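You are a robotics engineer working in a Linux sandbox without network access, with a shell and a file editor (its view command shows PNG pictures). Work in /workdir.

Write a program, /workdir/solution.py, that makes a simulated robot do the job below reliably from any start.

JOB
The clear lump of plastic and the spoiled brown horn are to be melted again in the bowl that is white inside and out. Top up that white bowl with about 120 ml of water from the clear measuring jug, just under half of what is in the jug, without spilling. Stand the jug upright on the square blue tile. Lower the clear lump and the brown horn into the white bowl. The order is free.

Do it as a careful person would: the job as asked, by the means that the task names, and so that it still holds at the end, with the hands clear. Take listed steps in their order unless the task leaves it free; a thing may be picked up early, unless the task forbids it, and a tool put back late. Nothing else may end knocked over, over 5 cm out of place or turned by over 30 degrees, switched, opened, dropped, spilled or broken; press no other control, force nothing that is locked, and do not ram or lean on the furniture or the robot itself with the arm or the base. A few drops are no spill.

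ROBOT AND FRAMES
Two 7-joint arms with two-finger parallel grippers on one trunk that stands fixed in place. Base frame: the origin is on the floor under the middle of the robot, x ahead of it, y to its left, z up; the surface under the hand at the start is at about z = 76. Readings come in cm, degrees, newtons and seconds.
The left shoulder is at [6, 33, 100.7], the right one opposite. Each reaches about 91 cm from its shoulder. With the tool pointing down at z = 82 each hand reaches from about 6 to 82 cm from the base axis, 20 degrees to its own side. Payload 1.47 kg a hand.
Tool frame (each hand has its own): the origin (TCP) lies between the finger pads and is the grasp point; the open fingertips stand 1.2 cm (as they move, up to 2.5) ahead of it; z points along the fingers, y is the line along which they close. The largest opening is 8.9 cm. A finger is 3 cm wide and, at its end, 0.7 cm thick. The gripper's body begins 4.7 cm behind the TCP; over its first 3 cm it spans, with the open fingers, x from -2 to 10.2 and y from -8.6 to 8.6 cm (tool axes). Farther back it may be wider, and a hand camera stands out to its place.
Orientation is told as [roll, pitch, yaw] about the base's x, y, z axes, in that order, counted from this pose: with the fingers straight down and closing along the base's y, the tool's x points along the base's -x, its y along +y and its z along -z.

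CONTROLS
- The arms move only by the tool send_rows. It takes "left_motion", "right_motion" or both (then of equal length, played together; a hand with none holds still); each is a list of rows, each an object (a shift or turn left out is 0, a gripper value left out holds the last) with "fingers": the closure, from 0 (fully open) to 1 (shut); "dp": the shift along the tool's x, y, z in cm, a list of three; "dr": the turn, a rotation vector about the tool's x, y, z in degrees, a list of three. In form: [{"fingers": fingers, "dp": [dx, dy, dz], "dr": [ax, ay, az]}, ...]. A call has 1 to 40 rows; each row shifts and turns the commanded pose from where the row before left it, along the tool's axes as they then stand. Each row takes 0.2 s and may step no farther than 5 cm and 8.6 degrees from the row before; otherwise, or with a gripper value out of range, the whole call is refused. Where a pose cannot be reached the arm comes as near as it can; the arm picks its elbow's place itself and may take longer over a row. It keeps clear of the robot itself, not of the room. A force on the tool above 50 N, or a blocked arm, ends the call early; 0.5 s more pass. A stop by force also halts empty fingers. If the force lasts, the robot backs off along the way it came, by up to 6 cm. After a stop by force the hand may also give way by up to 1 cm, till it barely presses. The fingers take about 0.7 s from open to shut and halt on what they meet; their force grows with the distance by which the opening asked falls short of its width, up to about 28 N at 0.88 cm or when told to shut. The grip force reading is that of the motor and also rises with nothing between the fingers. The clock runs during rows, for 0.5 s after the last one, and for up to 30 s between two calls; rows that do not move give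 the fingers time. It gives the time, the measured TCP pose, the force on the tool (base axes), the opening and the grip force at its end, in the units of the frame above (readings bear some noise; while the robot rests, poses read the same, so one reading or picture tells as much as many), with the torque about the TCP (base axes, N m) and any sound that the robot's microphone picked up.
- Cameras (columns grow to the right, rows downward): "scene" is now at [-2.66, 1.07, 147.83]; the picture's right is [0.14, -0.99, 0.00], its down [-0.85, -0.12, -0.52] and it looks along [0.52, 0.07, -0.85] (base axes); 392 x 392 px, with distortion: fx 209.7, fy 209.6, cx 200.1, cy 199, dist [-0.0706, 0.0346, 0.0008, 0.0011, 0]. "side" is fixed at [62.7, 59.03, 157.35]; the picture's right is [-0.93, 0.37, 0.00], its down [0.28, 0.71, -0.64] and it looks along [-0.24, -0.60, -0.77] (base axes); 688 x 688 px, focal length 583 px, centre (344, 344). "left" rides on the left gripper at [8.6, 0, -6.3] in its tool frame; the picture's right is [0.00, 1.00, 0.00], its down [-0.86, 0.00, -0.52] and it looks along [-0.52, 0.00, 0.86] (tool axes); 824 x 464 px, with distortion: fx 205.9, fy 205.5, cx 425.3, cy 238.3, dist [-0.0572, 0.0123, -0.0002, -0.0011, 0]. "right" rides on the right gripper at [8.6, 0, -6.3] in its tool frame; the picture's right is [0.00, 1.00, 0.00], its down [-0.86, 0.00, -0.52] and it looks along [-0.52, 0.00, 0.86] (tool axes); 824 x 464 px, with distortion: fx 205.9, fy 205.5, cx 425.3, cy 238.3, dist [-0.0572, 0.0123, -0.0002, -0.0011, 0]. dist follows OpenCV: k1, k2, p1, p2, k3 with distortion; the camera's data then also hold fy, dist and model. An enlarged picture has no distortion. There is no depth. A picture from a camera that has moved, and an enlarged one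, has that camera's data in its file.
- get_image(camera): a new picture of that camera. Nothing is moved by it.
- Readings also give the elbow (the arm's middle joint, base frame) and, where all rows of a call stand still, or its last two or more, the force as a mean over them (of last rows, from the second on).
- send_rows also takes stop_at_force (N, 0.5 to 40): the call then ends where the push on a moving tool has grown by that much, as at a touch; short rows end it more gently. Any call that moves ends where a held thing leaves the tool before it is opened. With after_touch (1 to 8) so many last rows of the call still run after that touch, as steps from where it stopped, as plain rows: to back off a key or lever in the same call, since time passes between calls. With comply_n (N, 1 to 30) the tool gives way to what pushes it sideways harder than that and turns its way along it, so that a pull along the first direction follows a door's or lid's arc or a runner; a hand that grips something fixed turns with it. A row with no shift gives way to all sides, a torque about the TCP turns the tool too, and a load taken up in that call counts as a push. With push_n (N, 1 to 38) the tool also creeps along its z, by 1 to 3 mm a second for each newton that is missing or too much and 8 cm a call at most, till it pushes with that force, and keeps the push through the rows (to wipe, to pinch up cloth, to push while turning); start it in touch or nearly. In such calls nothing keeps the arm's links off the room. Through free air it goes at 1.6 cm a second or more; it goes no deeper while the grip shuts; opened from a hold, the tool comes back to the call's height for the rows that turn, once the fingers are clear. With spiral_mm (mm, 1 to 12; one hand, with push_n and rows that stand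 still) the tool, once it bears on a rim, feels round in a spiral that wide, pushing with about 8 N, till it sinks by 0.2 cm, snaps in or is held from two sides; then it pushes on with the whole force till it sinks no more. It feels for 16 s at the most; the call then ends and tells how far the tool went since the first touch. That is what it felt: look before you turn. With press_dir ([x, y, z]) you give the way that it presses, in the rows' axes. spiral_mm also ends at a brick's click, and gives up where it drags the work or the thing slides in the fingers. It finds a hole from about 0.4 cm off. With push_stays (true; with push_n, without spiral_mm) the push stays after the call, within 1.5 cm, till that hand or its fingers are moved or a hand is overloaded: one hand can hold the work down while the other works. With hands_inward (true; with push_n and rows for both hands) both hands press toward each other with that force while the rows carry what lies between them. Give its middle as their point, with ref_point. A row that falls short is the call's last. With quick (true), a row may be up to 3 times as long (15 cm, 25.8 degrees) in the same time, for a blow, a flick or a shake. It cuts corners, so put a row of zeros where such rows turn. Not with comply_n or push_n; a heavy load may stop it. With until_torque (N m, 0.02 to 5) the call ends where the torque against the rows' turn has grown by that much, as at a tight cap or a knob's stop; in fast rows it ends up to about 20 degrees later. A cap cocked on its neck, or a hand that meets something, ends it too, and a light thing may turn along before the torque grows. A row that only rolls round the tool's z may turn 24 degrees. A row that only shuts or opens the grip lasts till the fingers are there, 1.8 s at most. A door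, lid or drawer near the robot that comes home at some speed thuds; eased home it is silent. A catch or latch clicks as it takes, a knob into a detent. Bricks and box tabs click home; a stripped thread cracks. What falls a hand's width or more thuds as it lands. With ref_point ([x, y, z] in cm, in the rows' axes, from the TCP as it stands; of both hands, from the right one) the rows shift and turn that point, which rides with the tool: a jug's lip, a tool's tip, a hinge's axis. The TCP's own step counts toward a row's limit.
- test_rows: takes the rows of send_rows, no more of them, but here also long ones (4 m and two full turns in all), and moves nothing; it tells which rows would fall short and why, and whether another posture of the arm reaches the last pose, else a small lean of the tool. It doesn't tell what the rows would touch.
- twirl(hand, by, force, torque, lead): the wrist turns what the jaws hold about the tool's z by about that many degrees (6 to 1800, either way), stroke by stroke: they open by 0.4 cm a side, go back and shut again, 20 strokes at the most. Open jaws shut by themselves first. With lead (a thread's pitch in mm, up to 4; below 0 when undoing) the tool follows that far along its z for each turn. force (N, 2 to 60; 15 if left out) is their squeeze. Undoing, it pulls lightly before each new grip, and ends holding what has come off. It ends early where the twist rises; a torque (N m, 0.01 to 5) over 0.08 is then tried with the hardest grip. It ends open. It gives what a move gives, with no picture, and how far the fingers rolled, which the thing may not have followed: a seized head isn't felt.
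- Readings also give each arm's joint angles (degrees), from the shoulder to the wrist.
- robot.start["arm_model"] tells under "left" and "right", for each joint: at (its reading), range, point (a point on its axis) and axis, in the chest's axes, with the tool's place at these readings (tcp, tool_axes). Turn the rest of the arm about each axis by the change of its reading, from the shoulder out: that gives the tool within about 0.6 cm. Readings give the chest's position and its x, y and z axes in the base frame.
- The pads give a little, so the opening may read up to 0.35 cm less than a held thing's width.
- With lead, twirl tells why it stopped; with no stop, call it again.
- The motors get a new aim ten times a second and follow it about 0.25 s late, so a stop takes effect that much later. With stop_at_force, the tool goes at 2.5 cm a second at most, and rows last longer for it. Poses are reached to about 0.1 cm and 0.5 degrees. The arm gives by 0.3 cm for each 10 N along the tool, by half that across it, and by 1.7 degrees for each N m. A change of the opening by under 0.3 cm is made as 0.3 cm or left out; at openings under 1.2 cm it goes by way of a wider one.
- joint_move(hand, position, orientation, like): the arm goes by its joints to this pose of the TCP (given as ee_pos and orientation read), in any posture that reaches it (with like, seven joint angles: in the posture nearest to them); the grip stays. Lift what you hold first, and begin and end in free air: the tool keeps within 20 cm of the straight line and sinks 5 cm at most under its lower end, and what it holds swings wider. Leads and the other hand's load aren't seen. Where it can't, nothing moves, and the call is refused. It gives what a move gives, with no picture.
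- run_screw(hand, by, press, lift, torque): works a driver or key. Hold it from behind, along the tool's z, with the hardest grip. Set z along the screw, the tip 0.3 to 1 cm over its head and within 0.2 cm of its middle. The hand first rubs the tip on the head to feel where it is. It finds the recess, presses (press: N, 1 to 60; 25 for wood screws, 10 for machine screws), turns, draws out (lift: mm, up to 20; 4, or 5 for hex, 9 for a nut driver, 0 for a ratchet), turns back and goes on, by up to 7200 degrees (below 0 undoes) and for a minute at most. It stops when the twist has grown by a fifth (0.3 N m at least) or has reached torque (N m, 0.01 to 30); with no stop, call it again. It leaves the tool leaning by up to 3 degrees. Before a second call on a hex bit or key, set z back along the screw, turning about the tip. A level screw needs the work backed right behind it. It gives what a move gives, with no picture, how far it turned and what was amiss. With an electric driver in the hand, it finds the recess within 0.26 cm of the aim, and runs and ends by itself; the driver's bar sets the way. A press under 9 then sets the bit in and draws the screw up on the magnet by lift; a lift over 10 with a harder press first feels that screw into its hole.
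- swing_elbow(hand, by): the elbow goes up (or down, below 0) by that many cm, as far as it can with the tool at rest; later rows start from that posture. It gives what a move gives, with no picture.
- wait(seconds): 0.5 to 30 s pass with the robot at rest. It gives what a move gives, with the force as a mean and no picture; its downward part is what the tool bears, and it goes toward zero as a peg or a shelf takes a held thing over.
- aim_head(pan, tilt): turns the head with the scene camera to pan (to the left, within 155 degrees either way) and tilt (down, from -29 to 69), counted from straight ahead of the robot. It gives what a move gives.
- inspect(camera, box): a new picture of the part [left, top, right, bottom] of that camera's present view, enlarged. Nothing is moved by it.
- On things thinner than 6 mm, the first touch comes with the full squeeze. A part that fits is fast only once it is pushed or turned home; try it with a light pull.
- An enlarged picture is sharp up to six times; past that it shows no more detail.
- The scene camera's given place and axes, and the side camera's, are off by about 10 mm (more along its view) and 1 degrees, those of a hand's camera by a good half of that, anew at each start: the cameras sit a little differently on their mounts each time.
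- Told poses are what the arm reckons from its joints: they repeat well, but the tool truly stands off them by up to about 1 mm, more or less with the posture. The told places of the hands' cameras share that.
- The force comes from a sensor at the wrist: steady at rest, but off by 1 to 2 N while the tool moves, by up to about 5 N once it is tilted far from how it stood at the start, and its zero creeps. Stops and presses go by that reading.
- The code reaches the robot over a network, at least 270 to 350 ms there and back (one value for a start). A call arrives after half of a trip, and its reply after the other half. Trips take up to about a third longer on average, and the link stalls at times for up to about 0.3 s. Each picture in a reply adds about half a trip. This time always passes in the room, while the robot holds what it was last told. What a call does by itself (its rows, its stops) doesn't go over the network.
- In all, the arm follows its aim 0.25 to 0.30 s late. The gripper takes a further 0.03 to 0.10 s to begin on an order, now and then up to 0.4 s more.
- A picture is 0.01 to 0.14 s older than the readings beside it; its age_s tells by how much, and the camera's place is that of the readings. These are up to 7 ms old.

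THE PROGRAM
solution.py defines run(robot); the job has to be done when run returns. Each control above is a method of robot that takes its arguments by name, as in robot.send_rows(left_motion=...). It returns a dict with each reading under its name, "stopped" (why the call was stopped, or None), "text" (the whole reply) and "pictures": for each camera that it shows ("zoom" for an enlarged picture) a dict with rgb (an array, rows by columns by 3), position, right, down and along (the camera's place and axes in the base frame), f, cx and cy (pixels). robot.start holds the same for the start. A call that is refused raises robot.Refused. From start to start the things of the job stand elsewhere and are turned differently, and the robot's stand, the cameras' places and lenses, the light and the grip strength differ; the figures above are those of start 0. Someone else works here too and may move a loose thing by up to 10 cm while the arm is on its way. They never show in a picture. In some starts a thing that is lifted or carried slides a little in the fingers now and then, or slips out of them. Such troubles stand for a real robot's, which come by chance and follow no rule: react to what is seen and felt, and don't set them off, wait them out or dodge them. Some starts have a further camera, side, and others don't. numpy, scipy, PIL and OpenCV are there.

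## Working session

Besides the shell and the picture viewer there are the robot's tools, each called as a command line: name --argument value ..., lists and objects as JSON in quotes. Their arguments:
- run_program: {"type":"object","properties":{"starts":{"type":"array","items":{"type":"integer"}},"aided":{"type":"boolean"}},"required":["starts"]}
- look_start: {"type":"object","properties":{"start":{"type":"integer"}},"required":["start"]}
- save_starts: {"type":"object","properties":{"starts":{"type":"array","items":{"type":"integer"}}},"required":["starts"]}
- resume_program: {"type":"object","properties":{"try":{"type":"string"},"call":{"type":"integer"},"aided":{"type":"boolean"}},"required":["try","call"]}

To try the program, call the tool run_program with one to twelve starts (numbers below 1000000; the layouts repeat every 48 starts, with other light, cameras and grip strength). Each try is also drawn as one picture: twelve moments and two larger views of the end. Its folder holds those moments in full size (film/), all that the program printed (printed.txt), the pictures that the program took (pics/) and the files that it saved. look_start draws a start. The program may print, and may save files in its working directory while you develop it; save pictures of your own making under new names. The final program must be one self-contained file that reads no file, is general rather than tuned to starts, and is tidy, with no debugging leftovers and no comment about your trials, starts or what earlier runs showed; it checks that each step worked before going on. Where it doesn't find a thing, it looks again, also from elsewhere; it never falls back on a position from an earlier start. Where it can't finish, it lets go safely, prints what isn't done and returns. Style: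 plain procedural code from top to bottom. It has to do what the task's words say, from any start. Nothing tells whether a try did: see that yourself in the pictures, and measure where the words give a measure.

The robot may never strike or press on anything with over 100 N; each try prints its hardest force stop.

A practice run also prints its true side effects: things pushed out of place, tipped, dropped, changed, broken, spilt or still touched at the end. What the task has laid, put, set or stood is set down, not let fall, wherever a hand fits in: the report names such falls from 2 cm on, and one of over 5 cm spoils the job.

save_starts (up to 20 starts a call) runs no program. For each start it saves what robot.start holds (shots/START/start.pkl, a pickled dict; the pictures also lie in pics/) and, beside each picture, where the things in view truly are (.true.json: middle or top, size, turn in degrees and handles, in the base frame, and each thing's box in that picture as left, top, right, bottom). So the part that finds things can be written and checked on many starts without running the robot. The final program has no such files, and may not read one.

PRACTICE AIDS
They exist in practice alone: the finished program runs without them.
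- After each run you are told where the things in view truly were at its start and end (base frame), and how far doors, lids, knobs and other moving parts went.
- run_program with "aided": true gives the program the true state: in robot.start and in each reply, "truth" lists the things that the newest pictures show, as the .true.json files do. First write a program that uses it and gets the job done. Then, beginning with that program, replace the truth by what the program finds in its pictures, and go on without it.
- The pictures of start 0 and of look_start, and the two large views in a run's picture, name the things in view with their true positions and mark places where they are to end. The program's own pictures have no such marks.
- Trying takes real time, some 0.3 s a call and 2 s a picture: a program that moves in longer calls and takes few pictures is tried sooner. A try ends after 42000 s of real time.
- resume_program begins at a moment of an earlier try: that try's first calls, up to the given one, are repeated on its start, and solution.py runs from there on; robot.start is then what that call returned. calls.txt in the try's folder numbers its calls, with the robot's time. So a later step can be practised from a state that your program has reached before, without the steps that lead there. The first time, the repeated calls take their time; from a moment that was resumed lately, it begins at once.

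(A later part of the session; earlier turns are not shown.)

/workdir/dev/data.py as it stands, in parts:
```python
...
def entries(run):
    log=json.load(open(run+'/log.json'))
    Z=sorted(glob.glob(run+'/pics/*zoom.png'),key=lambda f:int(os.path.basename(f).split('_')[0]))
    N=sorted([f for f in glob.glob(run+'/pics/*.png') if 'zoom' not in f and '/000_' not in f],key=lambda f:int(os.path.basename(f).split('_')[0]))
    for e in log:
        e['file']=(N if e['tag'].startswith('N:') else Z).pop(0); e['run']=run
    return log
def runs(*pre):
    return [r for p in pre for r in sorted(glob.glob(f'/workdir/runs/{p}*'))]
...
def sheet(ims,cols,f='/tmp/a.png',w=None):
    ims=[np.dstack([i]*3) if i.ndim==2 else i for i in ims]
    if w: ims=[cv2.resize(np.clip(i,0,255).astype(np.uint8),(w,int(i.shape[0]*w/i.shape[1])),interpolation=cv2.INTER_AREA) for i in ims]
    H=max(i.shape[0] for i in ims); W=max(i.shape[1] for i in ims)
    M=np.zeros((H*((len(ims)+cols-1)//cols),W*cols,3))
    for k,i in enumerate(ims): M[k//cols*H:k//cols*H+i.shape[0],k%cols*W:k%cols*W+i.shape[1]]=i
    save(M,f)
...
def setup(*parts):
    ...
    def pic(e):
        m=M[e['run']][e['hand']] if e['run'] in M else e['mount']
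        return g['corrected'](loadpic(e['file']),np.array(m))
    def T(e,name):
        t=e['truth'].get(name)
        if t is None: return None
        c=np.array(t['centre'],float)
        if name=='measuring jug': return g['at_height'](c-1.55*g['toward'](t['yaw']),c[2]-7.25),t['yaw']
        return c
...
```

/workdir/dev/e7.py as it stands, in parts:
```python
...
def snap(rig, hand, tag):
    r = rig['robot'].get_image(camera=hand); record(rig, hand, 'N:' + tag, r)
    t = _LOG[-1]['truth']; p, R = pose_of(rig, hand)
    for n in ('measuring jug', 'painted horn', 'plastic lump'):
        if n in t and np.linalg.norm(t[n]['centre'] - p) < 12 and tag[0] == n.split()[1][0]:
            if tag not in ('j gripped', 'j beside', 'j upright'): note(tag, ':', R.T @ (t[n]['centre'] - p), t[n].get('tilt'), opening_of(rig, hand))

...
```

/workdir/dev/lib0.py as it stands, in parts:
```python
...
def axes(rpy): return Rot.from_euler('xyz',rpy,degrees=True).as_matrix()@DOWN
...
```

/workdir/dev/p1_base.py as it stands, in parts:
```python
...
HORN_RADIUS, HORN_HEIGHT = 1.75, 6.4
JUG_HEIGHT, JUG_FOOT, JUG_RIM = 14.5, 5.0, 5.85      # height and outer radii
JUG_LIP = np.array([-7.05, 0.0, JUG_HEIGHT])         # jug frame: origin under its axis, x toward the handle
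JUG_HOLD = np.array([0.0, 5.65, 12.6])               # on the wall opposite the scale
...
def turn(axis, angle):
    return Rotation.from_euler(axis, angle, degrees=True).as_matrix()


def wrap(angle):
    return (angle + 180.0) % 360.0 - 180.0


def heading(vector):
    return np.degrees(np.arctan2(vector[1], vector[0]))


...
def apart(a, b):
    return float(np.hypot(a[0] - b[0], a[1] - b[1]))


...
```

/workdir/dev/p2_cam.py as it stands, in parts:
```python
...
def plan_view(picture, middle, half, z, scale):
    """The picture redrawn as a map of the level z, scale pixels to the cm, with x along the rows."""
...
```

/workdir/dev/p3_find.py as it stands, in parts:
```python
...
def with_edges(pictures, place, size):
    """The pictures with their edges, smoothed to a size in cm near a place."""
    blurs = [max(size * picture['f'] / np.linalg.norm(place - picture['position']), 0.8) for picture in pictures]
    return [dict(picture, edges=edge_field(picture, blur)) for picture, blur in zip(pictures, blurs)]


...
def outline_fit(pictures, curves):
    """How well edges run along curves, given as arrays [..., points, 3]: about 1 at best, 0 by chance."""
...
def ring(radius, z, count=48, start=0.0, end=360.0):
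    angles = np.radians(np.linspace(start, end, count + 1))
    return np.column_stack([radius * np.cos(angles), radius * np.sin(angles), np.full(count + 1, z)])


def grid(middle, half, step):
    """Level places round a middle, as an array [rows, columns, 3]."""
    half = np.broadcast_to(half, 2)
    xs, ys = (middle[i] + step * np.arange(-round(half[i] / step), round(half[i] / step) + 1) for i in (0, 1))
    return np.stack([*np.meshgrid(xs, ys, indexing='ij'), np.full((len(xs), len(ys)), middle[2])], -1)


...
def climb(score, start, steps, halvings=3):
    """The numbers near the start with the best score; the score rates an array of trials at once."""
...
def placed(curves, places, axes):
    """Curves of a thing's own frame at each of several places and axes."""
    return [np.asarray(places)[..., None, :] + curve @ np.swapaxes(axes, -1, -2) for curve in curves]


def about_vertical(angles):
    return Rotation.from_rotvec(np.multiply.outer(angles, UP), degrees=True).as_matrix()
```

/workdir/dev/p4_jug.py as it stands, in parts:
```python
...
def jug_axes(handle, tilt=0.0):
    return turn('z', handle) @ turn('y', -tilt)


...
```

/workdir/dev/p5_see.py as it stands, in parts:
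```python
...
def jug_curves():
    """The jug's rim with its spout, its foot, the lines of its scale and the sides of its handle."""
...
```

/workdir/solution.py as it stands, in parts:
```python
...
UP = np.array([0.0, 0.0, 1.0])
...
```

View /tmp/a.png

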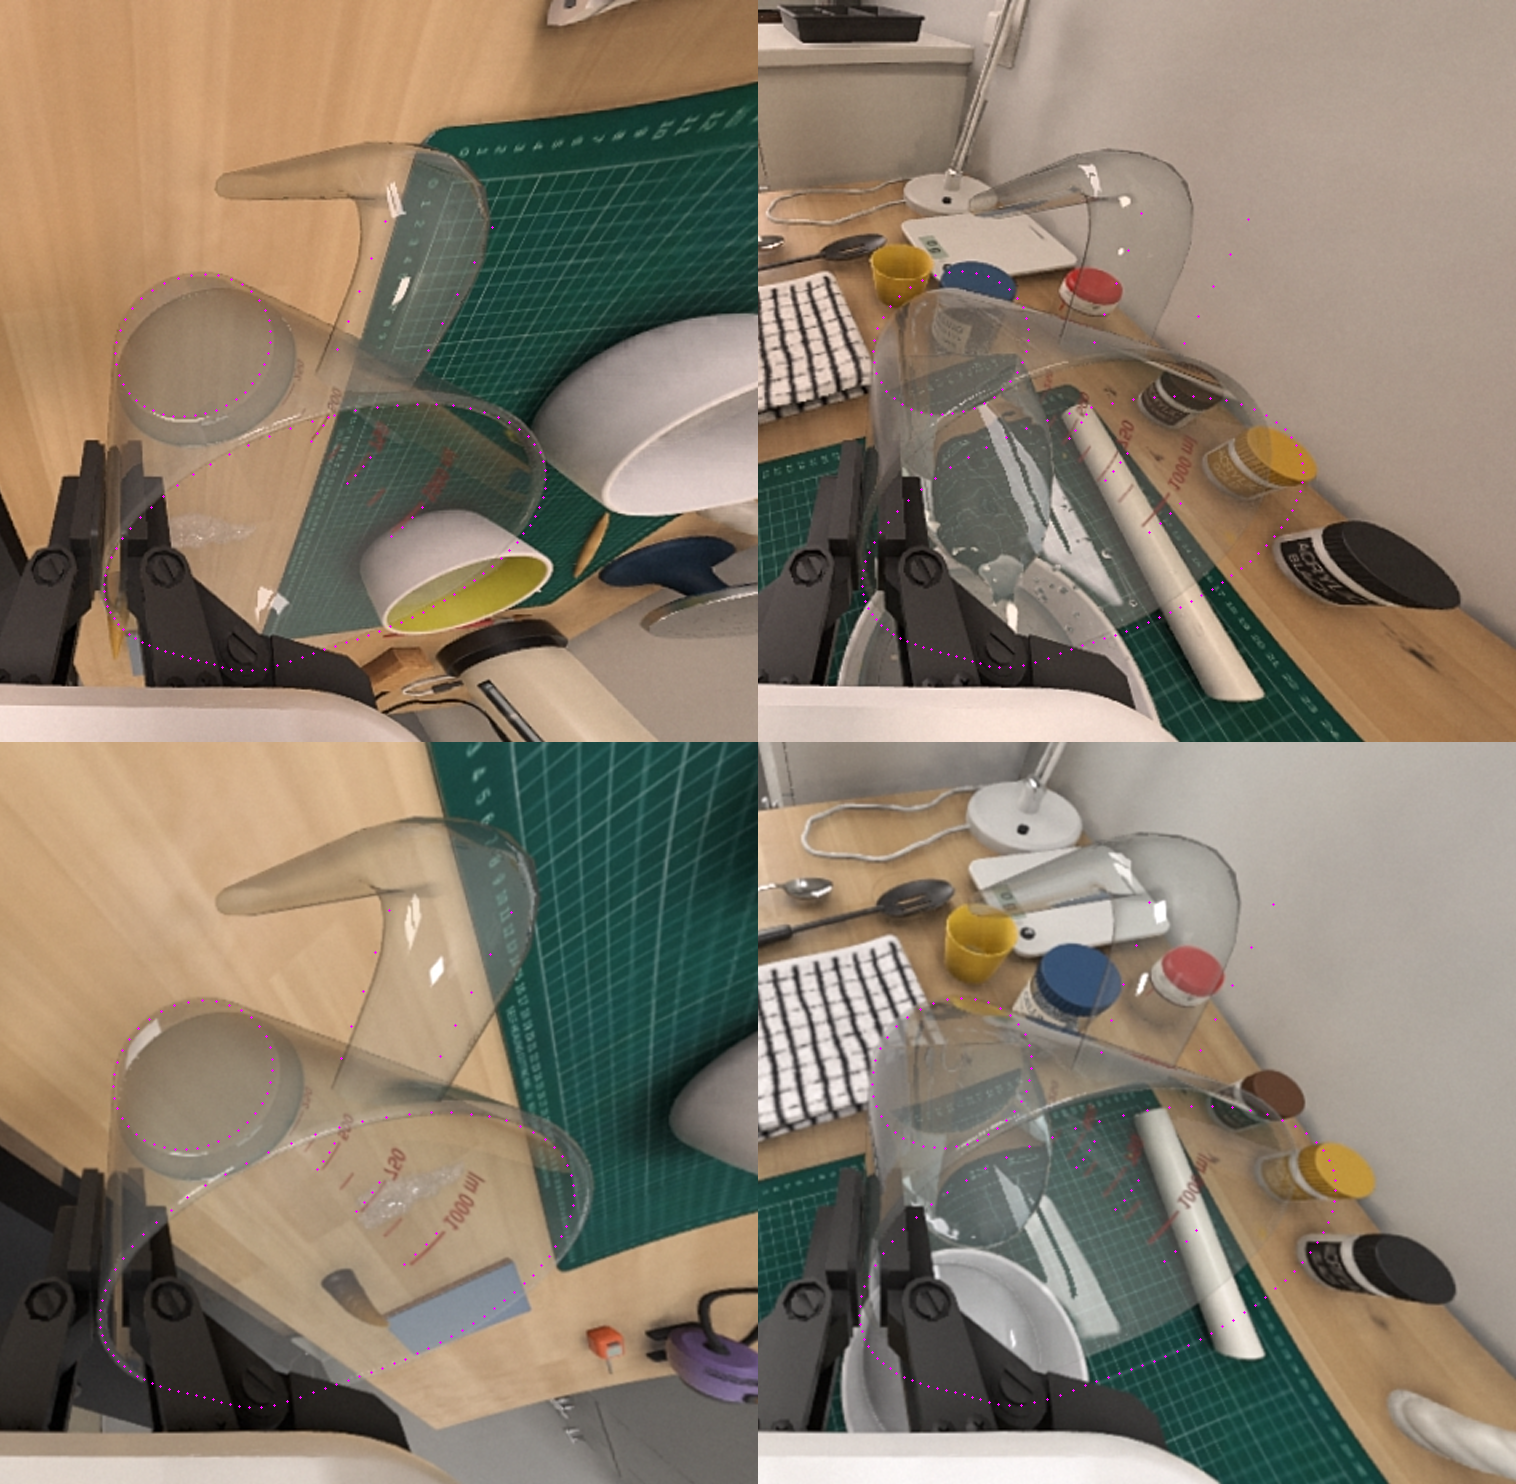

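```bash
cd /workdir/dev && cat > t_j5.py <<'EOF'
from data import *
globals().update(setup('p3_find','p4_jug','p5_see'))
def silhouettes(line, across, deep, eye):
    """The two outlines of an oval tube round a line in the jug's middle plane."""
    along = np.gradient(line, axis=0)
    normal = np.cross(along, [0.0, 1.0, 0.0])
    halves = np.stack([np.outer(across * np.ones(len(line)), [0.0, 1.0, 0.0]),
                       normal * (deep / np.linalg.norm(normal, axis=1))[:, None]], 1)
    outlines = []
    for side in (-1.0, 1.0):
        points = line
        for _ in range(6):
            parts = np.einsum('nij,nj->ni', halves, side * np.cross(along, points - eye))
            points = line + np.einsum('ni,nij->nj', parts / np.linalg.norm(parts, axis=1)[:, None], halves)
        outlines.append(points)
    return outlines
def handle(t,eye):
    xb,zt,rc,a,b,xe,z0=t
    an=np.radians(np.linspace(0,90,6))
    line=np.vstack([np.linspace([6.1,0,z0],[xb-rc,0,zt],5)[:-1],np.column_stack([xb-rc+rc*np.sin(an),0*an,zt-rc+rc*np.cos(an)]),np.linspace([xb,0,zt-rc],[xe,0,4.0],12)[1:]])
    return silhouettes(line,a,b,eye)
sets=[]
C=jug_curves()[:5]
for run in runs('009','010'):
    E=[e for e in entries(run) if e['tag']=='jug']
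    for k,S in enumerate((E[:3],E[3:6])):
        J,yaw=T(S[0],'measuring jug')
        Q=with_edges([pic(e) for e in S],J+5*UP,0.09)
        b,v=climb(lambda t: outline_fit(Q,placed(C,t[:,:3],about_vertical(t[:,3]))),[*J,yaw],[.1,.1,.1,1.])
        for q in Q: sets.append([q,b[:3],turn('z',yaw)])
def sc(t): return np.mean([outline_fit([q],placed(handle(t,A.T@(q['position']-F)),F,A)) for q,F,A in sets])
from scipy.optimize import minimize
t0=np.array([9.5,13.3,1.5,1.05,.6,9.5,13.3]); print(sc(t0))
r=minimize(lambda t:-sc(t),t0,method='Nelder-Mead',options=dict(maxfev=400,initial_simplex=np.vstack([t0,t0+0.25*np.eye(7)]))); print(r.x.round(2),r.fun)
def wall(t,eye):
    z=np.linspace(1,13.5,14); r=t[0]+t[1]*z
    return silhouettes(np.outer(z,UP),r,r,eye)
def sc2(t): return np.mean([outline_fit([q],placed(wall(t,A.T@(q['position']-F)),F,A)) for q,F,A in sets if apart(q['position'],F)>12])
t0=np.array([5.1,0.06]);r=minimize(lambda t:-sc2(t),t0,method='Nelder-Mead',options=dict(maxfev=60,initial_simplex=np.vstack([t0,t0+np.diag([.1,.01])]))); print(r.x.round(3),r.fun)
for rr in (4.7,4.8,4.9,5.0,5.1,5.2): print(rr,[round(float(np.mean([outline_fit([q],placed([ring(rr,z)],F,A)) for q,F,A in sets])),2) for z in (-.2,0,.2,.4,.6,.8,1.0)])
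EOF
time python3 t_j5.py
```

```text
0.560493230186314
[ 9.61 13.41  1.82  1.11  0.49  9.32 13.32] -0.6038613606204758
[5.067 0.057] -0.6190242860303419
4.7 [0.3, 0.3, 0.3, 0.31, 0.34, 0.38, 0.43]
4.8 [0.36, 0.36, 0.37, 0.39, 0.42, 0.46, 0.5]
4.9 [0.41, 0.43, 0.45, 0.47, 0.5, 0.52, 0.53]
5.0 [0.43, 0.47, 0.51, 0.54, 0.56, 0.55, 0.53]
5.1 [0.41, 0.46, 0.51, 0.55, 0.55, 0.54, 0.5]
5.2 [0.36, 0.42, 0.46, 0.49, 0.5, 0.49, 0.45]
real	0m21.003s
user	0m20.659s
sys	0m0.488s
```

```bash
cd /workdir/dev && cat > p5_see.py <<'EOF'


# ---------------------------------------------------------------- seeing the jug

def water_radius(level):
    return 4.83 + 0.06 * level


def volume_at(level):
    return np.pi / 0.18 * (water_radius(level) ** 3 - water_radius(JUG_FLOOR) ** 3)


def tube_outlines(line, across, deep, eye):
    """The two outlines that an eye sees of an oval tube round a line in the jug's middle plane."""
    along = np.gradient(line, axis=0)
    normal = np.cross(along, [0.0, 1.0, 0.0])
    halves = np.stack([np.outer(across * np.ones(len(line)), [0.0, 1.0, 0.0]),
                       normal * (deep / np.linalg.norm(normal, axis=1))[:, None]], 1)
    outlines = []
    for side in (-1.0, 1.0):
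        points = line
        for _ in range(6):
            parts = np.einsum('nij,nj->ni', halves, side * np.cross(along, points - eye))
            points = line + np.einsum('ni,nij->nj', parts / np.linalg.norm(parts, axis=1)[:, None], halves)
        outlines.append(points)
    return outlines


def jug_curves(eye):
    """What an eye, given in the jug's frame, sees of it: rim and spout, foot, scale, handle and wall."""
    bulge = 1.18 * np.exp(-(np.linspace(-180.0, 180.0, 73) / 16.5) ** 2)
    curves = [ring(JUG_RIM + bulge, JUG_HEIGHT, 72), ring(JUG_FOOT, 0.65, 32)]
    curves += [ring(water_radius(z) + 0.27, z, 3, -112.0, -95.0) for z in (6.63, 9.48, 12.13)]
    handle = [(6.1 + 0.4 * k, 13.35) for k in range(5)] + [(8.3, 13.3), (8.9, 13.0), (9.3, 12.6), (9.55, 12.1)] + \
             [(9.6 - 0.028 * k, 11.5 - 0.75 * k) for k in range(11)]
    curves += tube_outlines(np.insert(handle, 1, 0.0, axis=1), 1.1, 0.5, eye)
    heights = np.linspace(1.0, 13.5, 13)
    if np.hypot(eye[0], eye[1]) > 9.0:
        curves += tube_outlines(np.outer(heights, UP), 5.07 + 0.057 * heights, 5.07 + 0.057 * heights, eye)
    return curves


def jug_fit(pictures, feet, axes, guess):
    """How well the pictures show the jug at each of several poses near a guess of its foot and axes."""
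    return np.mean([outline_fit([picture], placed(jug_curves((picture['position'] - guess[0]) @ guess[1]), feet, axes))
                    for picture in pictures], axis=0)


JUG_FLOOR = 0.4
EOF
python3 - <<'EOF'
s=open('/workdir/dev/p1_base.py').read()
s=s.replace("JUG_HEIGHT, JUG_FOOT, JUG_RIM = 14.5, 5.0, 5.85 ","JUG_HEIGHT, JUG_FOOT, JUG_RIM = 14.5, 5.03, 5.87")
open('/workdir/dev/p1_base.py','w').write(s)
EOF
cat > t_j4.py <<'EOF'
from data import *
globals().update(setup('p3_find','p4_jug','p5_see'))
def slid(F,A,t):
    # t: spin, sink, tip, (roll, side)
    t=np.concatenate([t,np.zeros(t.shape[:-1]+(5-t.shape[-1],))],-1)
    B=A@Rotation.from_rotvec(t[...,[3,2,2]]*[1,1,0],degrees=True).as_matrix()
    return F+A@JUG_HOLD-np.einsum('...ij,...j->...i',B,JUG_HOLD+t[...,1:2]*UP+t[...,4:5]*[0,1,0]),B@about_vertical(t[...,0])
def track(p,F,A,five):
    Q=with_edges([p],F+A@[0,0,7],0.2)
    ts=np.array(list(itertools.product(np.arange(-9,9.1,1.5),np.arange(-0.6,1.7,0.2),np.arange(-4,9.1,1.0))))
    v=jug_fit(Q,*slid(F,A,ts),(F,A)); t=ts[v.argmax()]
    F,A=slid(F,A,t)
    Q=with_edges([p],F+A@[0,0,7],0.09)
    st=[1.,.1,.6,.6,.1][:5 if five else 3]
    t,v=climb(lambda t: jug_fit(Q,*slid(F,A,t),(F,A)),np.zeros(len(st)),st,2)
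    return *slid(F,A,t),v
for run in runs('009','010'):
    E=entries(run); e=[e for e in E if e['tag']=='N:j gripped'][0]
    J,yaw=T(e,'measuring jug'); A=jug_axes(yaw); R=np.array(e['R']); p=np.array(e['p'])
    grip=(A.T@(p-J),A.T@R); out=[]
    for e in E:
        if not e['tag'].startswith('N:j '): continue
        R=np.array(e['R']); p=np.array(e['p']); A=R@grip[1].T; F=p-A@grip[0]
        F,A,v=track(pic(e),F,A,int(sys.argv[1])); grip=(A.T@(p-F),A.T@R)
        t=e['truth']['measuring jug']
        out.append('%s %.1f/%d %.1f v%.2f'%(e['tag'][4:7],np.degrees(np.arccos(A[2,2])),t['tilt'],np.linalg.norm(F+A@[1.55,0,7.25]-t['centre']),v))
    print(run[-7:],' | '.join(out))
EOF
time python3 t_j4.py 0;  python3 t_j4.py 1
```

```text
_start0 gri 1.3/0 0.2 v0.51 | lif 1.0/1 0.2 v0.48 | bes 0.6/1 0.2 v0.37 | tip 50.7/50 0.0 v0.36 | pou 66.3/65 0.2 v0.36 | upr 3.0/2 0.4 v0.39 | ove 1.3/3 0.2 v0.41
start16 gri 1.0/0 0.1 v0.58 | lif 1.0/1 0.2 v0.54 | bes 0.2/1 0.2 v0.44 | tip 49.8/49 0.1 v0.48 | pou 65.1/65 0.1 v0.41 | upr 0.5/1 0.2 v0.44 | ove 1.0/2 0.1 v0.48
start10 gri 0.5/0 0.1 v0.62 | lif 0.7/1 0.1 v0.51 | bes 1.8/1 0.2 v0.41 | tip 50.2/50 0.2 v0.37 | pou 72.1/72 0.2 v0.42 | upr 1.4/1 0.2 v0.45 | ove 0.2/1 0.2 v0.53
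start12 gri 0.6/0 0.1 v0.56 | lif 0.9/1 0.1 v0.54 | bes 0.2/1 0.2 v0.37 | tip 46.1/44 0.2 v0.39 | pou 63.0/62 0.2 v0.34 | upr 6.4/6 0.4 v0.37 | ove 0.9/2 0.3 v0.44
start15 gri 1.4/0 0.2 v0.26 | lif 1.3/0 0.6 v0.28 | bes 2.9/3 0.1 v0.28 | tip 48.8/48 0.4 v0.25 | pou 68.4/67 0.2 v0.21 | upr 0.8/2 0.4 v0.22 | ove 1.9/3 0.2 v0.31
start18 gri 1.0/0 0.1 v0.40 | lif 1.0/0 0.2 v0.40 | bes 1.5/0 0.1 v0.30 | tip 50.6/50 0.1 v0.44 | pou 69.9/69 0.1 v0.39 | upr 0.6/0 0.4 v0.25 | ove 0.4/0 0.1 v0.45
start21 gri 0.7/0 0.3 v0.55 | lif 0.3/1 0.3 v0.52 | bes 0.5/1 0.2 v0.47 | tip 48.5/50 0.3 v0.29 | pou 67.9/66 0.3 v0.24 | upr 0.6/1 0.3 v0.47 | ove 1.4/1 0.2 v0.49
start27 gri 0.9/0 0.3 v0.49 | lif 1.9/1 0.1 v0.41 | bes 0.9/1 0.2 v0.34 | tip 51.0/49 0.1 v0.43 | pou 70.8/70 0.2 v0.38 | upr 3.0/1 0.4 v0.32 | ove 0.4/1 0.2 v0.34
_start4 gri 0.0/0 0.1 v0.60 | lif 0.5/1 0.1 v0.59 | bes 0.2/1 0.2 v0.33 | tip 49.7/50 0.2 v0.33 | pou 69.0/70 0.2 v0.28 | upr 0.2/1 0.2 v0.32 | ove 1.8/1 0.3 v0.38
_start9 gri 0.7/0 0.1 v0.51 | lif 0.3/1 0.1 v0.48 | bes 0.2/1 0.1 v0.42 | tip 48.3/50 0.3 v0.30 | pou 69.0/70 0.3 v0.27 | upr 0.6/1 0.1 v0.37 | ove 0.9/1 0.2 v0.45
_start0 gri 1.3/0 0.2 v0.52 | lif 1.0/1 0.2 v0.48 | bes 0.8/1 0.2 v0.46 | tip 50.6/50 0.2 v0.37 | pou 66.3/65 0.2 v0.36 | upr 3.2/2 0.4 v0.42 | ove 1.0/3 0.2 v0.43
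start16 gri 1.2/0 0.2 v0.58 | lif 0.8/1 0.2 v0.54 | bes 0.3/1 0.2 v0.45 | tip 49.7/49 0.1 v0.49 | pou 64.5/65 0.3 v0.45 | upr 0.3/1 0.1 v0.45 | ove 0.9/2 0.3 v0.50
start10 gri 1.1/0 0.1 v0.66 | lif 0.9/1 0.1 v0.55 | bes 1.3/1 0.1 v0.47 | tip 49.2/50 0.0 v0.42 | pou 71.8/72 0.2 v0.45 | upr 1.5/1 0.2 v0.51 | ove 1.8/1 0.1 v0.57
start12 gri 0.6/0 0.1 v0.57 | lif 1.5/1 0.2 v0.56 | bes 0.5/1 0.2 v0.38 | tip 46.0/44 0.2 v0.43 | pou 63.1/62 0.2 v0.35 | upr 6.4/6 0.4 v0.38 | ove 6.7/2 1.2 v0.32
start15 gri 1.2/0 0.3 v0.30 | lif 2.7/0 0.5 v0.30 | bes 2.8/3 0.1 v0.29 | tip 47.7/48 0.2 v0.33 | pou 68.0/67 0.2 v0.30 | upr 1.7/2 0.1 v0.30 | ove 2.6/3 0.1 v0.39
start18 gri 0.4/0 0.7 v0.47 | lif 0.4/0 0.5 v0.45 | bes 1.7/0 0.3 v0.34 | tip 50.3/50 0.1 v0.46 | pou 69.4/69 0.1 v0.44 | upr 1.2/0 0.4 v0.37 | ove 0.3/0 0.2 v0.47
start21 gri 0.8/0 0.3 v0.56 | lif 0.5/1 0.2 v0.55 | bes 1.5/1 0.2 v0.50 | tip 47.6/50 0.4 v0.29 | pou 68.8/66 0.5 v0.28 | upr 0.5/1 0.2 v0.53 | ove 1.0/1 0.2 v0.50
start27 gri 1.1/0 0.3 v0.51 | lif 0.5/1 0.3 v0.43 | bes 4.4/1 0.6 v0.30 | tip 50.4/49 0.1 v0.43 | pou 70.3/70 0.3 v0.40 | upr 3.2/1 0.4 v0.32 | ove 0.1/1 0.2 v0.35
_start4 gri 0.3/0 0.1 v0.60 | lif 1.2/1 0.1 v0.60 | bes 2.1/1 0.2 v0.40 | tip 49.1/50 0.2 v0.39 | pou 68.4/70 0.1 v0.35 | upr 1.9/1 0.2 v0.41 | ove 2.1/1 0.0 v0.51
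_start9 gri 0.8/0 0.2 v0.52 | lif 0.3/1 0.3 v0.50 | bes 0.8/1 0.0 v0.45 | tip 49.8/50 0.1 v0.39 | pou 70.1/70 0.1 v0.37 | upr 0.5/1 0.1 v0.40 | ove 0.6/1 0.4 v0.54
real	0m12.516s
user	0m11.684s
sys	0m0.972s
```

```bash
cd /workdir/dev && cat > t_j6.py <<'EOF'
from data import *
import re
globals().update(setup('p3_find','p4_jug','p5_see'))
def standing(P,near):
    Q=with_edges(P,near+7*UP,0.22)
    G=grid(near,2.0,0.4); s=outline_fit(Q,[G[...,None,:]+ring(r,z,36) for r,z in ((JUG_RIM,JUG_HEIGHT),(JUG_FOOT,.65))])
    foot=G.reshape(-1,3)[s.argmax()]
    H=np.arange(0,360,5.); h=H[np.argmax([jug_fit(Q,foot,jug_axes(a),(foot,jug_axes(a))) for a in H])]
    t=np.array([*foot,h])
    for size,st in ((0.22,[.2,.2,.2,2.5]),(0.08,[.1,.1,.1,1.])):
        Q=with_edges(P,near+7*UP,size); g=(t[:3],jug_axes(t[3]))
        t,v=climb(lambda t: jug_fit(Q,t[:,:3],about_vertical(t[:,3]),g),t,st,1)
    return t[:3],t[3],v
L=np.arange(1.3,6.0,0.02)
def level(P,foot,h):
    S=[]; A=jug_axes(h)
    for q in with_edges(P,foot+3*UP,0.05):
        f,v=climb(lambda t: jug_fit([q],t,A,(foot,A)),foot,[.05,.05,.05],1)
        S.append(outline_fit([q],[f+np.array([ring(water_radius(z),z,60) for z in L])]))
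    return np.array(S)
import matplotlib; matplotlib.use('Agg'); import matplotlib.pyplot as plt
fig,ax=plt.subplots(4,5,figsize=(16,9)); ax=iter(ax.ravel())
for run in runs('009','010'):
    E=[e for e in entries(run) if e['tag']=='jug']; out=[]; V=[]
    for k,S in enumerate((E[:3],E[3:6])):
        J,yaw=T(S[0],'measuring jug'); P=[pic(e) for e in S]
        f,h,v=standing(P,J+[.8,-.9,0]); s=level(P,f,h); z=L[s.mean(0).argmax()]; V.append(volume_at(z))
        a=next(ax); a.plot(L,s.T,lw=.6); a.plot(L,s.mean(0),'k'); a.set_title(run[-7:]+str(k))
        out.append('%s %.1f v%.2f L%.2f s%.2f'%(np.round(f-J,2).tolist(),wrap(h-yaw),v,z,s.mean(0).max()))
    m=re.search(r'POUR (\S+) (\S+) loads (\S+) (\S+) (\S+) (\S+) (\S+)',open(run+'/printed.txt').read()); m=[float(x) for x in m.groups()]
    print(run[-7:],' | '.join(out),'V %.0f %.0f d %.0f force %.0f tilt %.1f'%(V[0],V[1],V[0]-V[1],(m[2]-m[6])*102,m[1]))
plt.tight_layout(); plt.savefig('/tmp/a.png',dpi=80)
EOF
time python3 t_j6.py
```

```text
Traceback (most recent call last):
  File "/workdir/dev/t_j6.py", line 21, in <module>
    import matplotlib; matplotlib.use('Agg'); import matplotlib.pyplot as plt
    ^^^^^^^^^^^^^^^^^
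ModuleNotFoundError: No module named 'matplotlib'

real	0m0.621s
user	0m0.685s
sys	0m0.083s
```

```bash
cd /workdir/dev && cat >> data.py <<'EOF'
def chart(x,ys,title='',lo=0,hi=1,w=300,h=170):
    im=np.full((h,w,3),255,np.uint8); cols=[(200,0,0),(0,150,0),(0,0,220),(200,120,0),(150,0,150),(0,150,150)]
    for k,y in enumerate(ys):
        p=np.column_stack([(x-x[0])/(x[-1]-x[0])*(w-1),(hi-y)/(hi-lo)*(h-1)]).astype(np.int32)
        last=k==len(ys)-1
        cv2.polylines(im,[p],False,(0,0,0) if last else cols[k%6],2 if last else 1,cv2.LINE_AA)
    for t in range(int(np.ceil(x[0])),int(x[-1])+1):
        u=int((t-x[0])/(x[-1]-x[0])*(w-1)); cv2.line(im,(u,h-8),(u,h),(0,0,0))
    cv2.putText(im,title,(3,12),0,.4,(0,0,0)); cv2.rectangle(im,(0,0),(w-1,h-1),(128,128,128)); return im
EOF
sed -i '/matplotlib/d; s/^fig,ax=.*/ims=[]/; s/^        a=next(ax).*/        ims.append(chart(L,[*s,s.mean(0)],run[-7:]+" "+str(k)))/; s/^plt.tight.*/sheet(ims,4)/' t_j6.py; time python3 t_j6.py
```

```text
_start0 [0.2, -0.05, 0.1] 1.0 v0.68 L1.30 s0.61 | [0.0, -0.05, 0.05] 0.5 v0.66 L3.00 s0.61 V 67 199 d -131 force 41 tilt 65.2
start16 [0.25, -0.05, 0.05] -0.2 v0.69 L3.72 s0.68 | [0.2, -0.1, 0.05] 1.2 v0.64 L2.90 s0.47 V 256 191 d 65 force 41 tilt 65.1
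start10 [-0.15, -0.1, 0.0] -0.5 v0.66 L3.66 s0.65 | [0.0, 0.0, -0.05] 1.0 v0.61 L1.74 s0.41 V 251 101 d 150 force 134 tilt 72.0
start12 [-0.05, 0.05, 0.0] 0.8 v0.71 L1.30 s0.61 | [0.1, 0.1, 0.05] 1.0 v0.67 L3.44 s0.59 V 67 234 d -166 force 5 tilt 68.1
start15 [0.2, -0.15, 0.1] -0.2 v0.71 L3.82 s0.63 | [0.05, -0.05, 0.05] 0.2 v0.62 L2.74 s0.51 V 264 178 d 86 force 92 tilt 69.9
start18 [0.1, -0.15, -0.05] -0.8 v0.68 L3.62 s0.61 | [0.15, -0.05, 0.15] 0.5 v0.65 L2.22 s0.46 V 248 138 d 110 force 98 tilt 69.7
start21 [-0.15, -0.05, -0.1] 0.2 v0.65 L3.76 s0.59 | [0.05, 0.05, -0.1] 0.5 v0.67 L2.70 s0.58 V 259 175 d 84 force 70 tilt 65.8
start27 [0.0, -0.15, 0.1] -0.5 v0.66 L3.82 s0.60 | [0.05, 0.0, 0.15] 0.2 v0.46 L1.34 s0.41 V 264 70 d 194 force 113 tilt 70.0
_start4 [-0.05, 0.0, -0.05] -0.2 v0.69 L3.66 s0.61 | [0.0, 0.1, -0.15] 0.2 v0.64 L2.14 s0.55 V 251 132 d 120 force 108 tilt 70.0
_start9 [0.2, -0.05, 0.05] 0.2 v0.66 L3.66 s0.59 | [0.25, 0.1, -0.05] 0.5 v0.67 L2.06 s0.53 V 251 125 d 126 force 144 tilt 69.7
real	0m22.226s
user	0m21.404s
sys	0m0.905s
```

View /tmp/a.png

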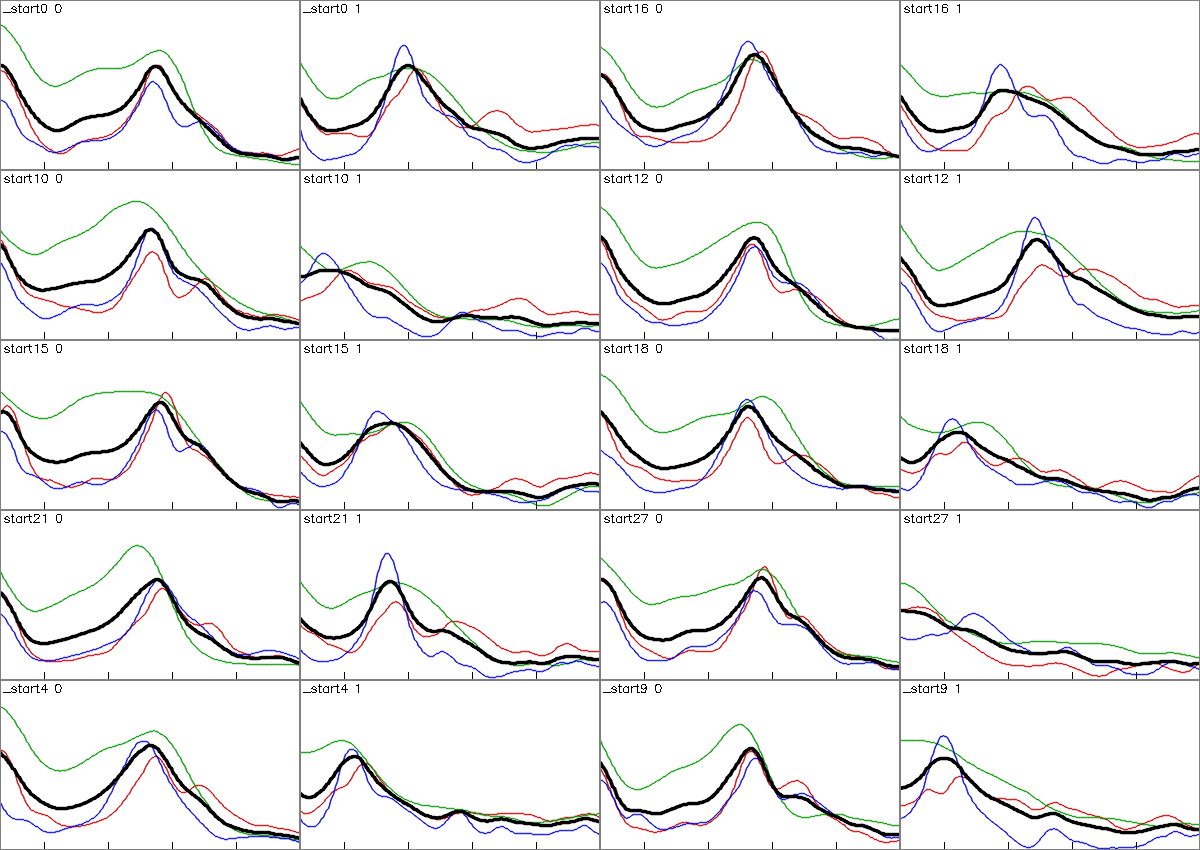

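```bash
cd /workdir/dev && python3 - <<'EOF'
s=open('t_j6.py').read()
s=s.replace("""        S.append(outline_fit([q],[f+np.array([ring(water_radius(z),z,60) for z in L])]))""","""        a=heading(f-q['position'])
        if apart(f,q['position'])>10: S.append(outline_fit([q],[f+np.array([ring(water_radius(z),z,40,a-70,a+70) for z in L])]))""")
open('t_j7.py','w').write(s)
EOF
python3 t_j7.py | sed 's/\[[^]]*\] [-0-9.]* v0...//g'
python3 - <<'EOF'
import numpy as np
x,y,z=np.meshgrid(np.arange(-7,7,.05),np.arange(-7,7,.1),np.arange(.425,14.5,.05),indexing='ij')
r=np.hypot(x,y); ph=np.degrees(np.arctan2(y,-x))
R=4.83+.06*z+1.18*np.exp(-(ph/16.5)**2)*np.clip((z-11)/3.5,0,1)**2
m=r<R; x=x[m];z=z[m]
for t in range(58,78,2):
    a=np.radians(t); h=x*np.sin(a)+z*np.cos(a); lip=-6.9*np.sin(a)+14.5*np.cos(a)
    print(t,[round((h<lip+d).sum()*.05*.1*.05) for d in (0,.2,.4,.6)],end='; ')
EOF
```

```text
_start0  L3.70 s1.03 |  L2.94 s0.79 V 254 194 d 60 force 41 tilt 65.2
start16  L3.68 s0.91 |  L2.84 s0.72 V 253 186 d 67 force 41 tilt 65.1
start10  L3.66 s1.02 |  L1.68 s0.55 V 251 96 d 155 force 134 tilt 72.0
start12  L3.66 s1.05 |  L3.42 s0.83 V 251 232 d 19 force 5 tilt 68.1
start15  L3.78 s0.96 |  L2.38 s0.68 V 261 150 d 111 force 92 tilt 69.9
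start18  L3.58 s0.94 |  L2.18 s0.73 V 245 135 d 110 force 98 tilt 69.7
start21  L3.80 s0.87 |  L2.70 s0.84 V 262 175 d 87 force 70 tilt 65.8
start27  L3.76 s0.96 |  L1.72 s0.43 V 259 99 d 160 force 113 tilt 70.0
_start4  L3.64 s0.86 |  L2.14 s0.72 V 250 132 d 118 force 108 tilt 70.0
_start9  L3.68 s0.97 |  L1.98 s0.74 V 253 119 d 134 force 144 tilt 69.7
58 [300, 325, 351, 379]; 60 [257, 281, 307, 333]; 62 [218, 240, 264, 289]; 64 [181, 201, 224, 248]; 66 [146, 165, 186, 209]; 68 [115, 132, 151, 172]; 70 [87, 102, 119, 138]; 72 [62, 75, 90, 107]; 74 [40, 51, 64, 79]; 76 [22, 31, 42, 54]; 
```

View /tmp/a.png

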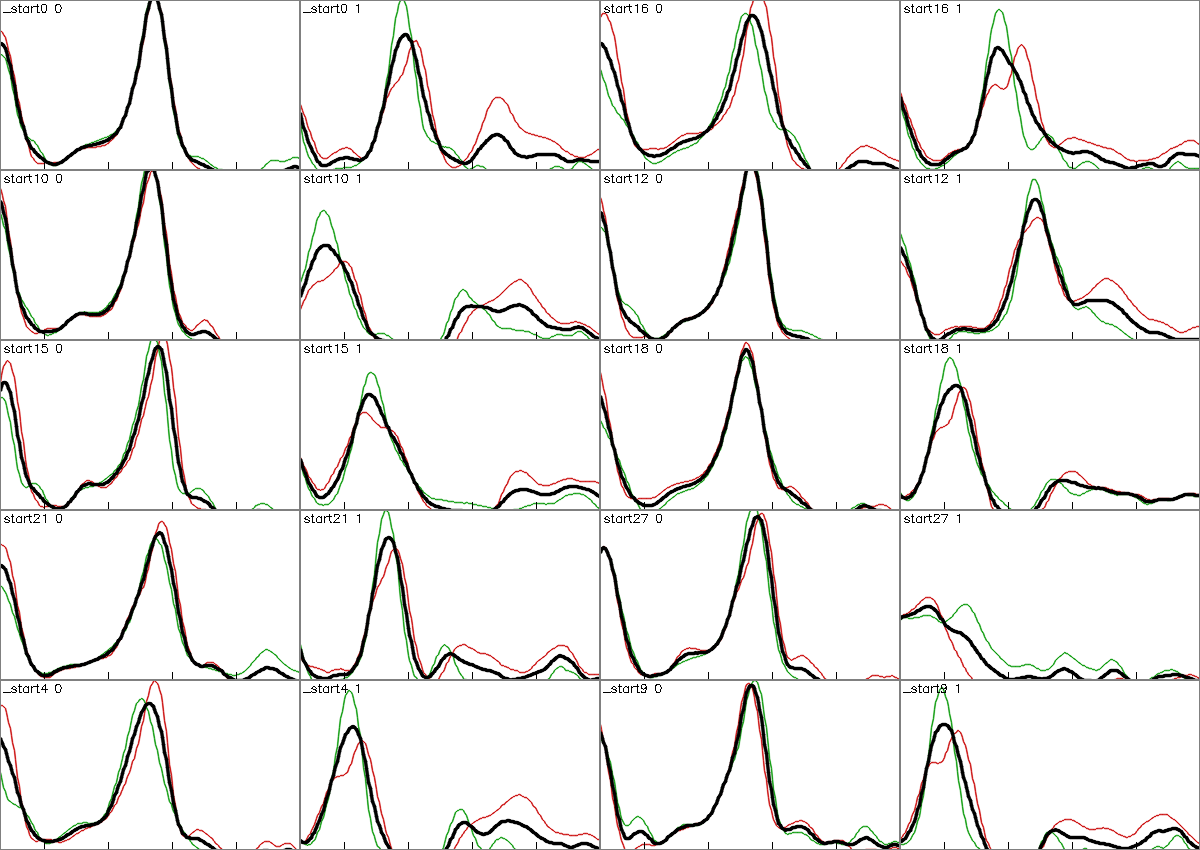

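```bash
cd /workdir/dev
cat > t_h.py <<'EOF'
from data import *
globals().update(setup('p3_find'))
ims=[]; ims2=[]
for run in runs('009','010'):
    for e in entries(run):
        if e['tag'] in('horn',):
            H=T(e,'painted horn')
            if H is None: continue
            t=e['truth']['painted horn']
            v=plan_view(pic(e),H,7,77,11); im=v['rgb'].copy()
            cv2.putText(im,'%s t%d y%d'%(run[-3:],t['tilt'],t['yaw']),(2,10),0,.35,(255,255,255)); cv2.circle(im,(77,77),1,(255,0,0),-1); ims.append(im)
        if e['tag'] in('lump',):
            H=T(e,'plastic lump'); v=plan_view(pic(e),H,7,76.6,11); ims2.append(v['rgb'])
sheet(ims+ims2,9)
EOF
python3 t_h.py
```

```text
(no output)
```

View /tmp/a.png

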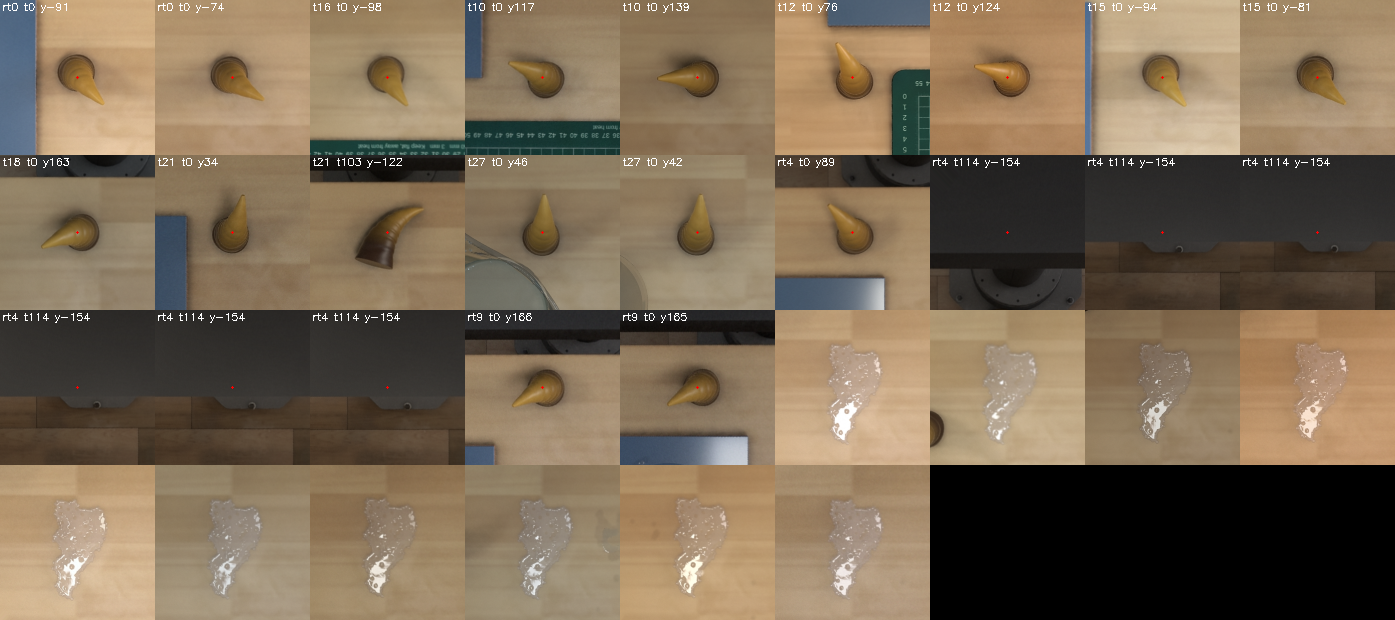

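```bash
cd /workdir && for s in 4 12 21; do echo == $s; grep -v -e '^j ' -e POUR -e '^lean' -e '^pour' -e '^test' runs/010_start$s/printed.txt | cut -c1-200 | head -14; done; sed -n 8,32p runs/010_start21/calls.txt | cut -c1-160
```

```text
== 4
stopped right stopped in row 5 (right hand): the held thing left the tool; the commanded pose is now the [28.31, -18.34, 88.55] [0.1, 0.1, -0.3]
EMPTY painted horn [28.3, -18.4, 79.2] [25.5, -7.4, 77.1]
MOVED painted horn [25.5, -7.4, 77.1] [15.3, -6.1, 5.7]
EMPTY painted horn [15.3, -6.1, 5.7] [15.3, -6.1, 5.7]
EMPTY painted horn [15.3, -6.1, 5.7] [15.3, -6.1, 5.7]
staged at 78.49
jug down -0.06
lump up : [0.08, 0.35, 1.44] None 0.61
lump over bowl : [0.06, 0.43, 1.43] None 0.45
lump lean 0 touch 79.97
EMPTY painted horn [15.3, -6.1, 5.7] [15.3, -6.1, 5.7]
EMPTY painted horn [15.3, -6.1, 5.7] [15.3, -6.1, 5.7]
EMPTY painted horn [15.3, -6.1, 5.7] [15.3, -6.1, 5.7]
horn lean 0 touch 79.90
== 12
horn up : [-0.0, 0.01, 0.28] 0 3.13
staged at 79.45
jug down 1.19
lump up : [0.0, 0.39, 1.32] None 0.64
lump over bowl : [-0.06, 0.44, 1.24] None 0.39
lump lean 0 touch 79.90
horn up : [0.04, 0.22, 0.2] 2 3.08
stopped left stopped in row 6 (left hand): the held thing left the tool; the commanded pose is now the  [42.81, 3.7, 88.58] [-0.5, -0.1, -0.6]
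horn lean 0 touch 79.25
end 211.10 103
== 21
horn up : [-0.03, -0.17, 0.14] 4 3.12
stopped right stopped in row 4 (right hand): the force on the tool passed its limit at 66 N (the reading [28.21, -7.09, 85.51] [-0.8, -1.4, 2.2]
staged at 85.50
jug down 0.94
lump up : [0.21, 0.27, 1.36] None 0.65
lump over bowl : [0.04, 0.32, 1.3] None 0.48
lump lean 0 touch 79.96
horn up : [0.55, 0.03, 2.4] 107 2.59
horn over bowl : [0.48, 0.09, 2.33] 106 2.59
horn lean 0 touch 80.53
end 217.50 97
8 12.8 s inspect
9 18.7 s send_rows
10 19.0 s inspect
11 22.0 s send_rows
12 26.1 s send_rows
13 26.6 s inspect
14 28.3 s send_rows
15 30.8 s send_rows
16 31.2 s inspect
17 31.7 s get_image
18 33.6 s send_rows
19 35.9 s send_rows
20 37.3 s send_rows
21 40.0 s send_rows
22 40.4 s get_image
23 42.0 s send_rows
24 43.8 s send_rows
25 45.1 s send_rows
26 46.6 s send_rows
27 47.9 s send_rows
28 48.2 s inspect
29 49.7 s send_rows
30 53.4 s send_rows
31 58.5 s send_rows
32 58.8 s inspect
```

```bash
cd /workdir/dev && ls ../runs/010_start12 && cat > t_h.py <<'EOF'
from data import *
globals().update(setup('p3_find'))
def chroma(rgb):
    l=np.log(rgb.astype(np.float32)+6); return np.stack([l[...,0]-l[...,1],l[...,1]-l[...,2]],-1)
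ims=[]
for run in runs('009','010'):
    out=[]
    for e in entries(run):
        if e['tag'] in('survey','horn','lump'):
            p=pic(e); c=chroma(p['rgb']); m=(c[...,0]>.08)&(c[...,0]<.45)&(c[...,1]>.15)&(c[...,1]<.6)&(p['rgb'][...,0]>90)
            w=np.median(c[m],0); out.append('%s%.2f,%.2f,%d'%(e['hand'][0],*w,np.median(p['rgb'][m][:,0])))
            if run[-2:] in('t4','21') and e['tag']=='survey' and e['hand']=='right':
                v=plan_view(p,(38,-15),(24,32),77,6); c=chroma(v['rgb'])-w
                ims+= [v['rgb'],128+c[...,0]*400,128+c[...,1]*200]
    if run[-2:] in('t4','21','12'): print(run[-7:],' '.join(out[:8]))
sheet(ims,3)
EOF
python3 t_h.py
```

```text
calls.txt
film
film.png
log.json
pics
printed.txt
solution.py
start12 r0.22,0.30,166 r0.23,0.32,172 l0.25,0.31,201 l0.25,0.33,170 l0.25,0.34,182 r0.22,0.32,189 l0.25,0.33,178 l0.25,0.33,178
start21 r0.16,0.25,133 r0.16,0.26,147 l0.17,0.29,155 l0.17,0.29,174 l0.18,0.30,158 r0.16,0.25,138 l0.17,0.30,147 l0.17,0.28,151
_start4 r0.18,0.28,154 r0.19,0.29,161 l0.20,0.31,192 l0.20,0.32,201 l0.20,0.32,193 r0.18,0.28,162 r0.17,0.28,171 r0.17,0.28,170
```

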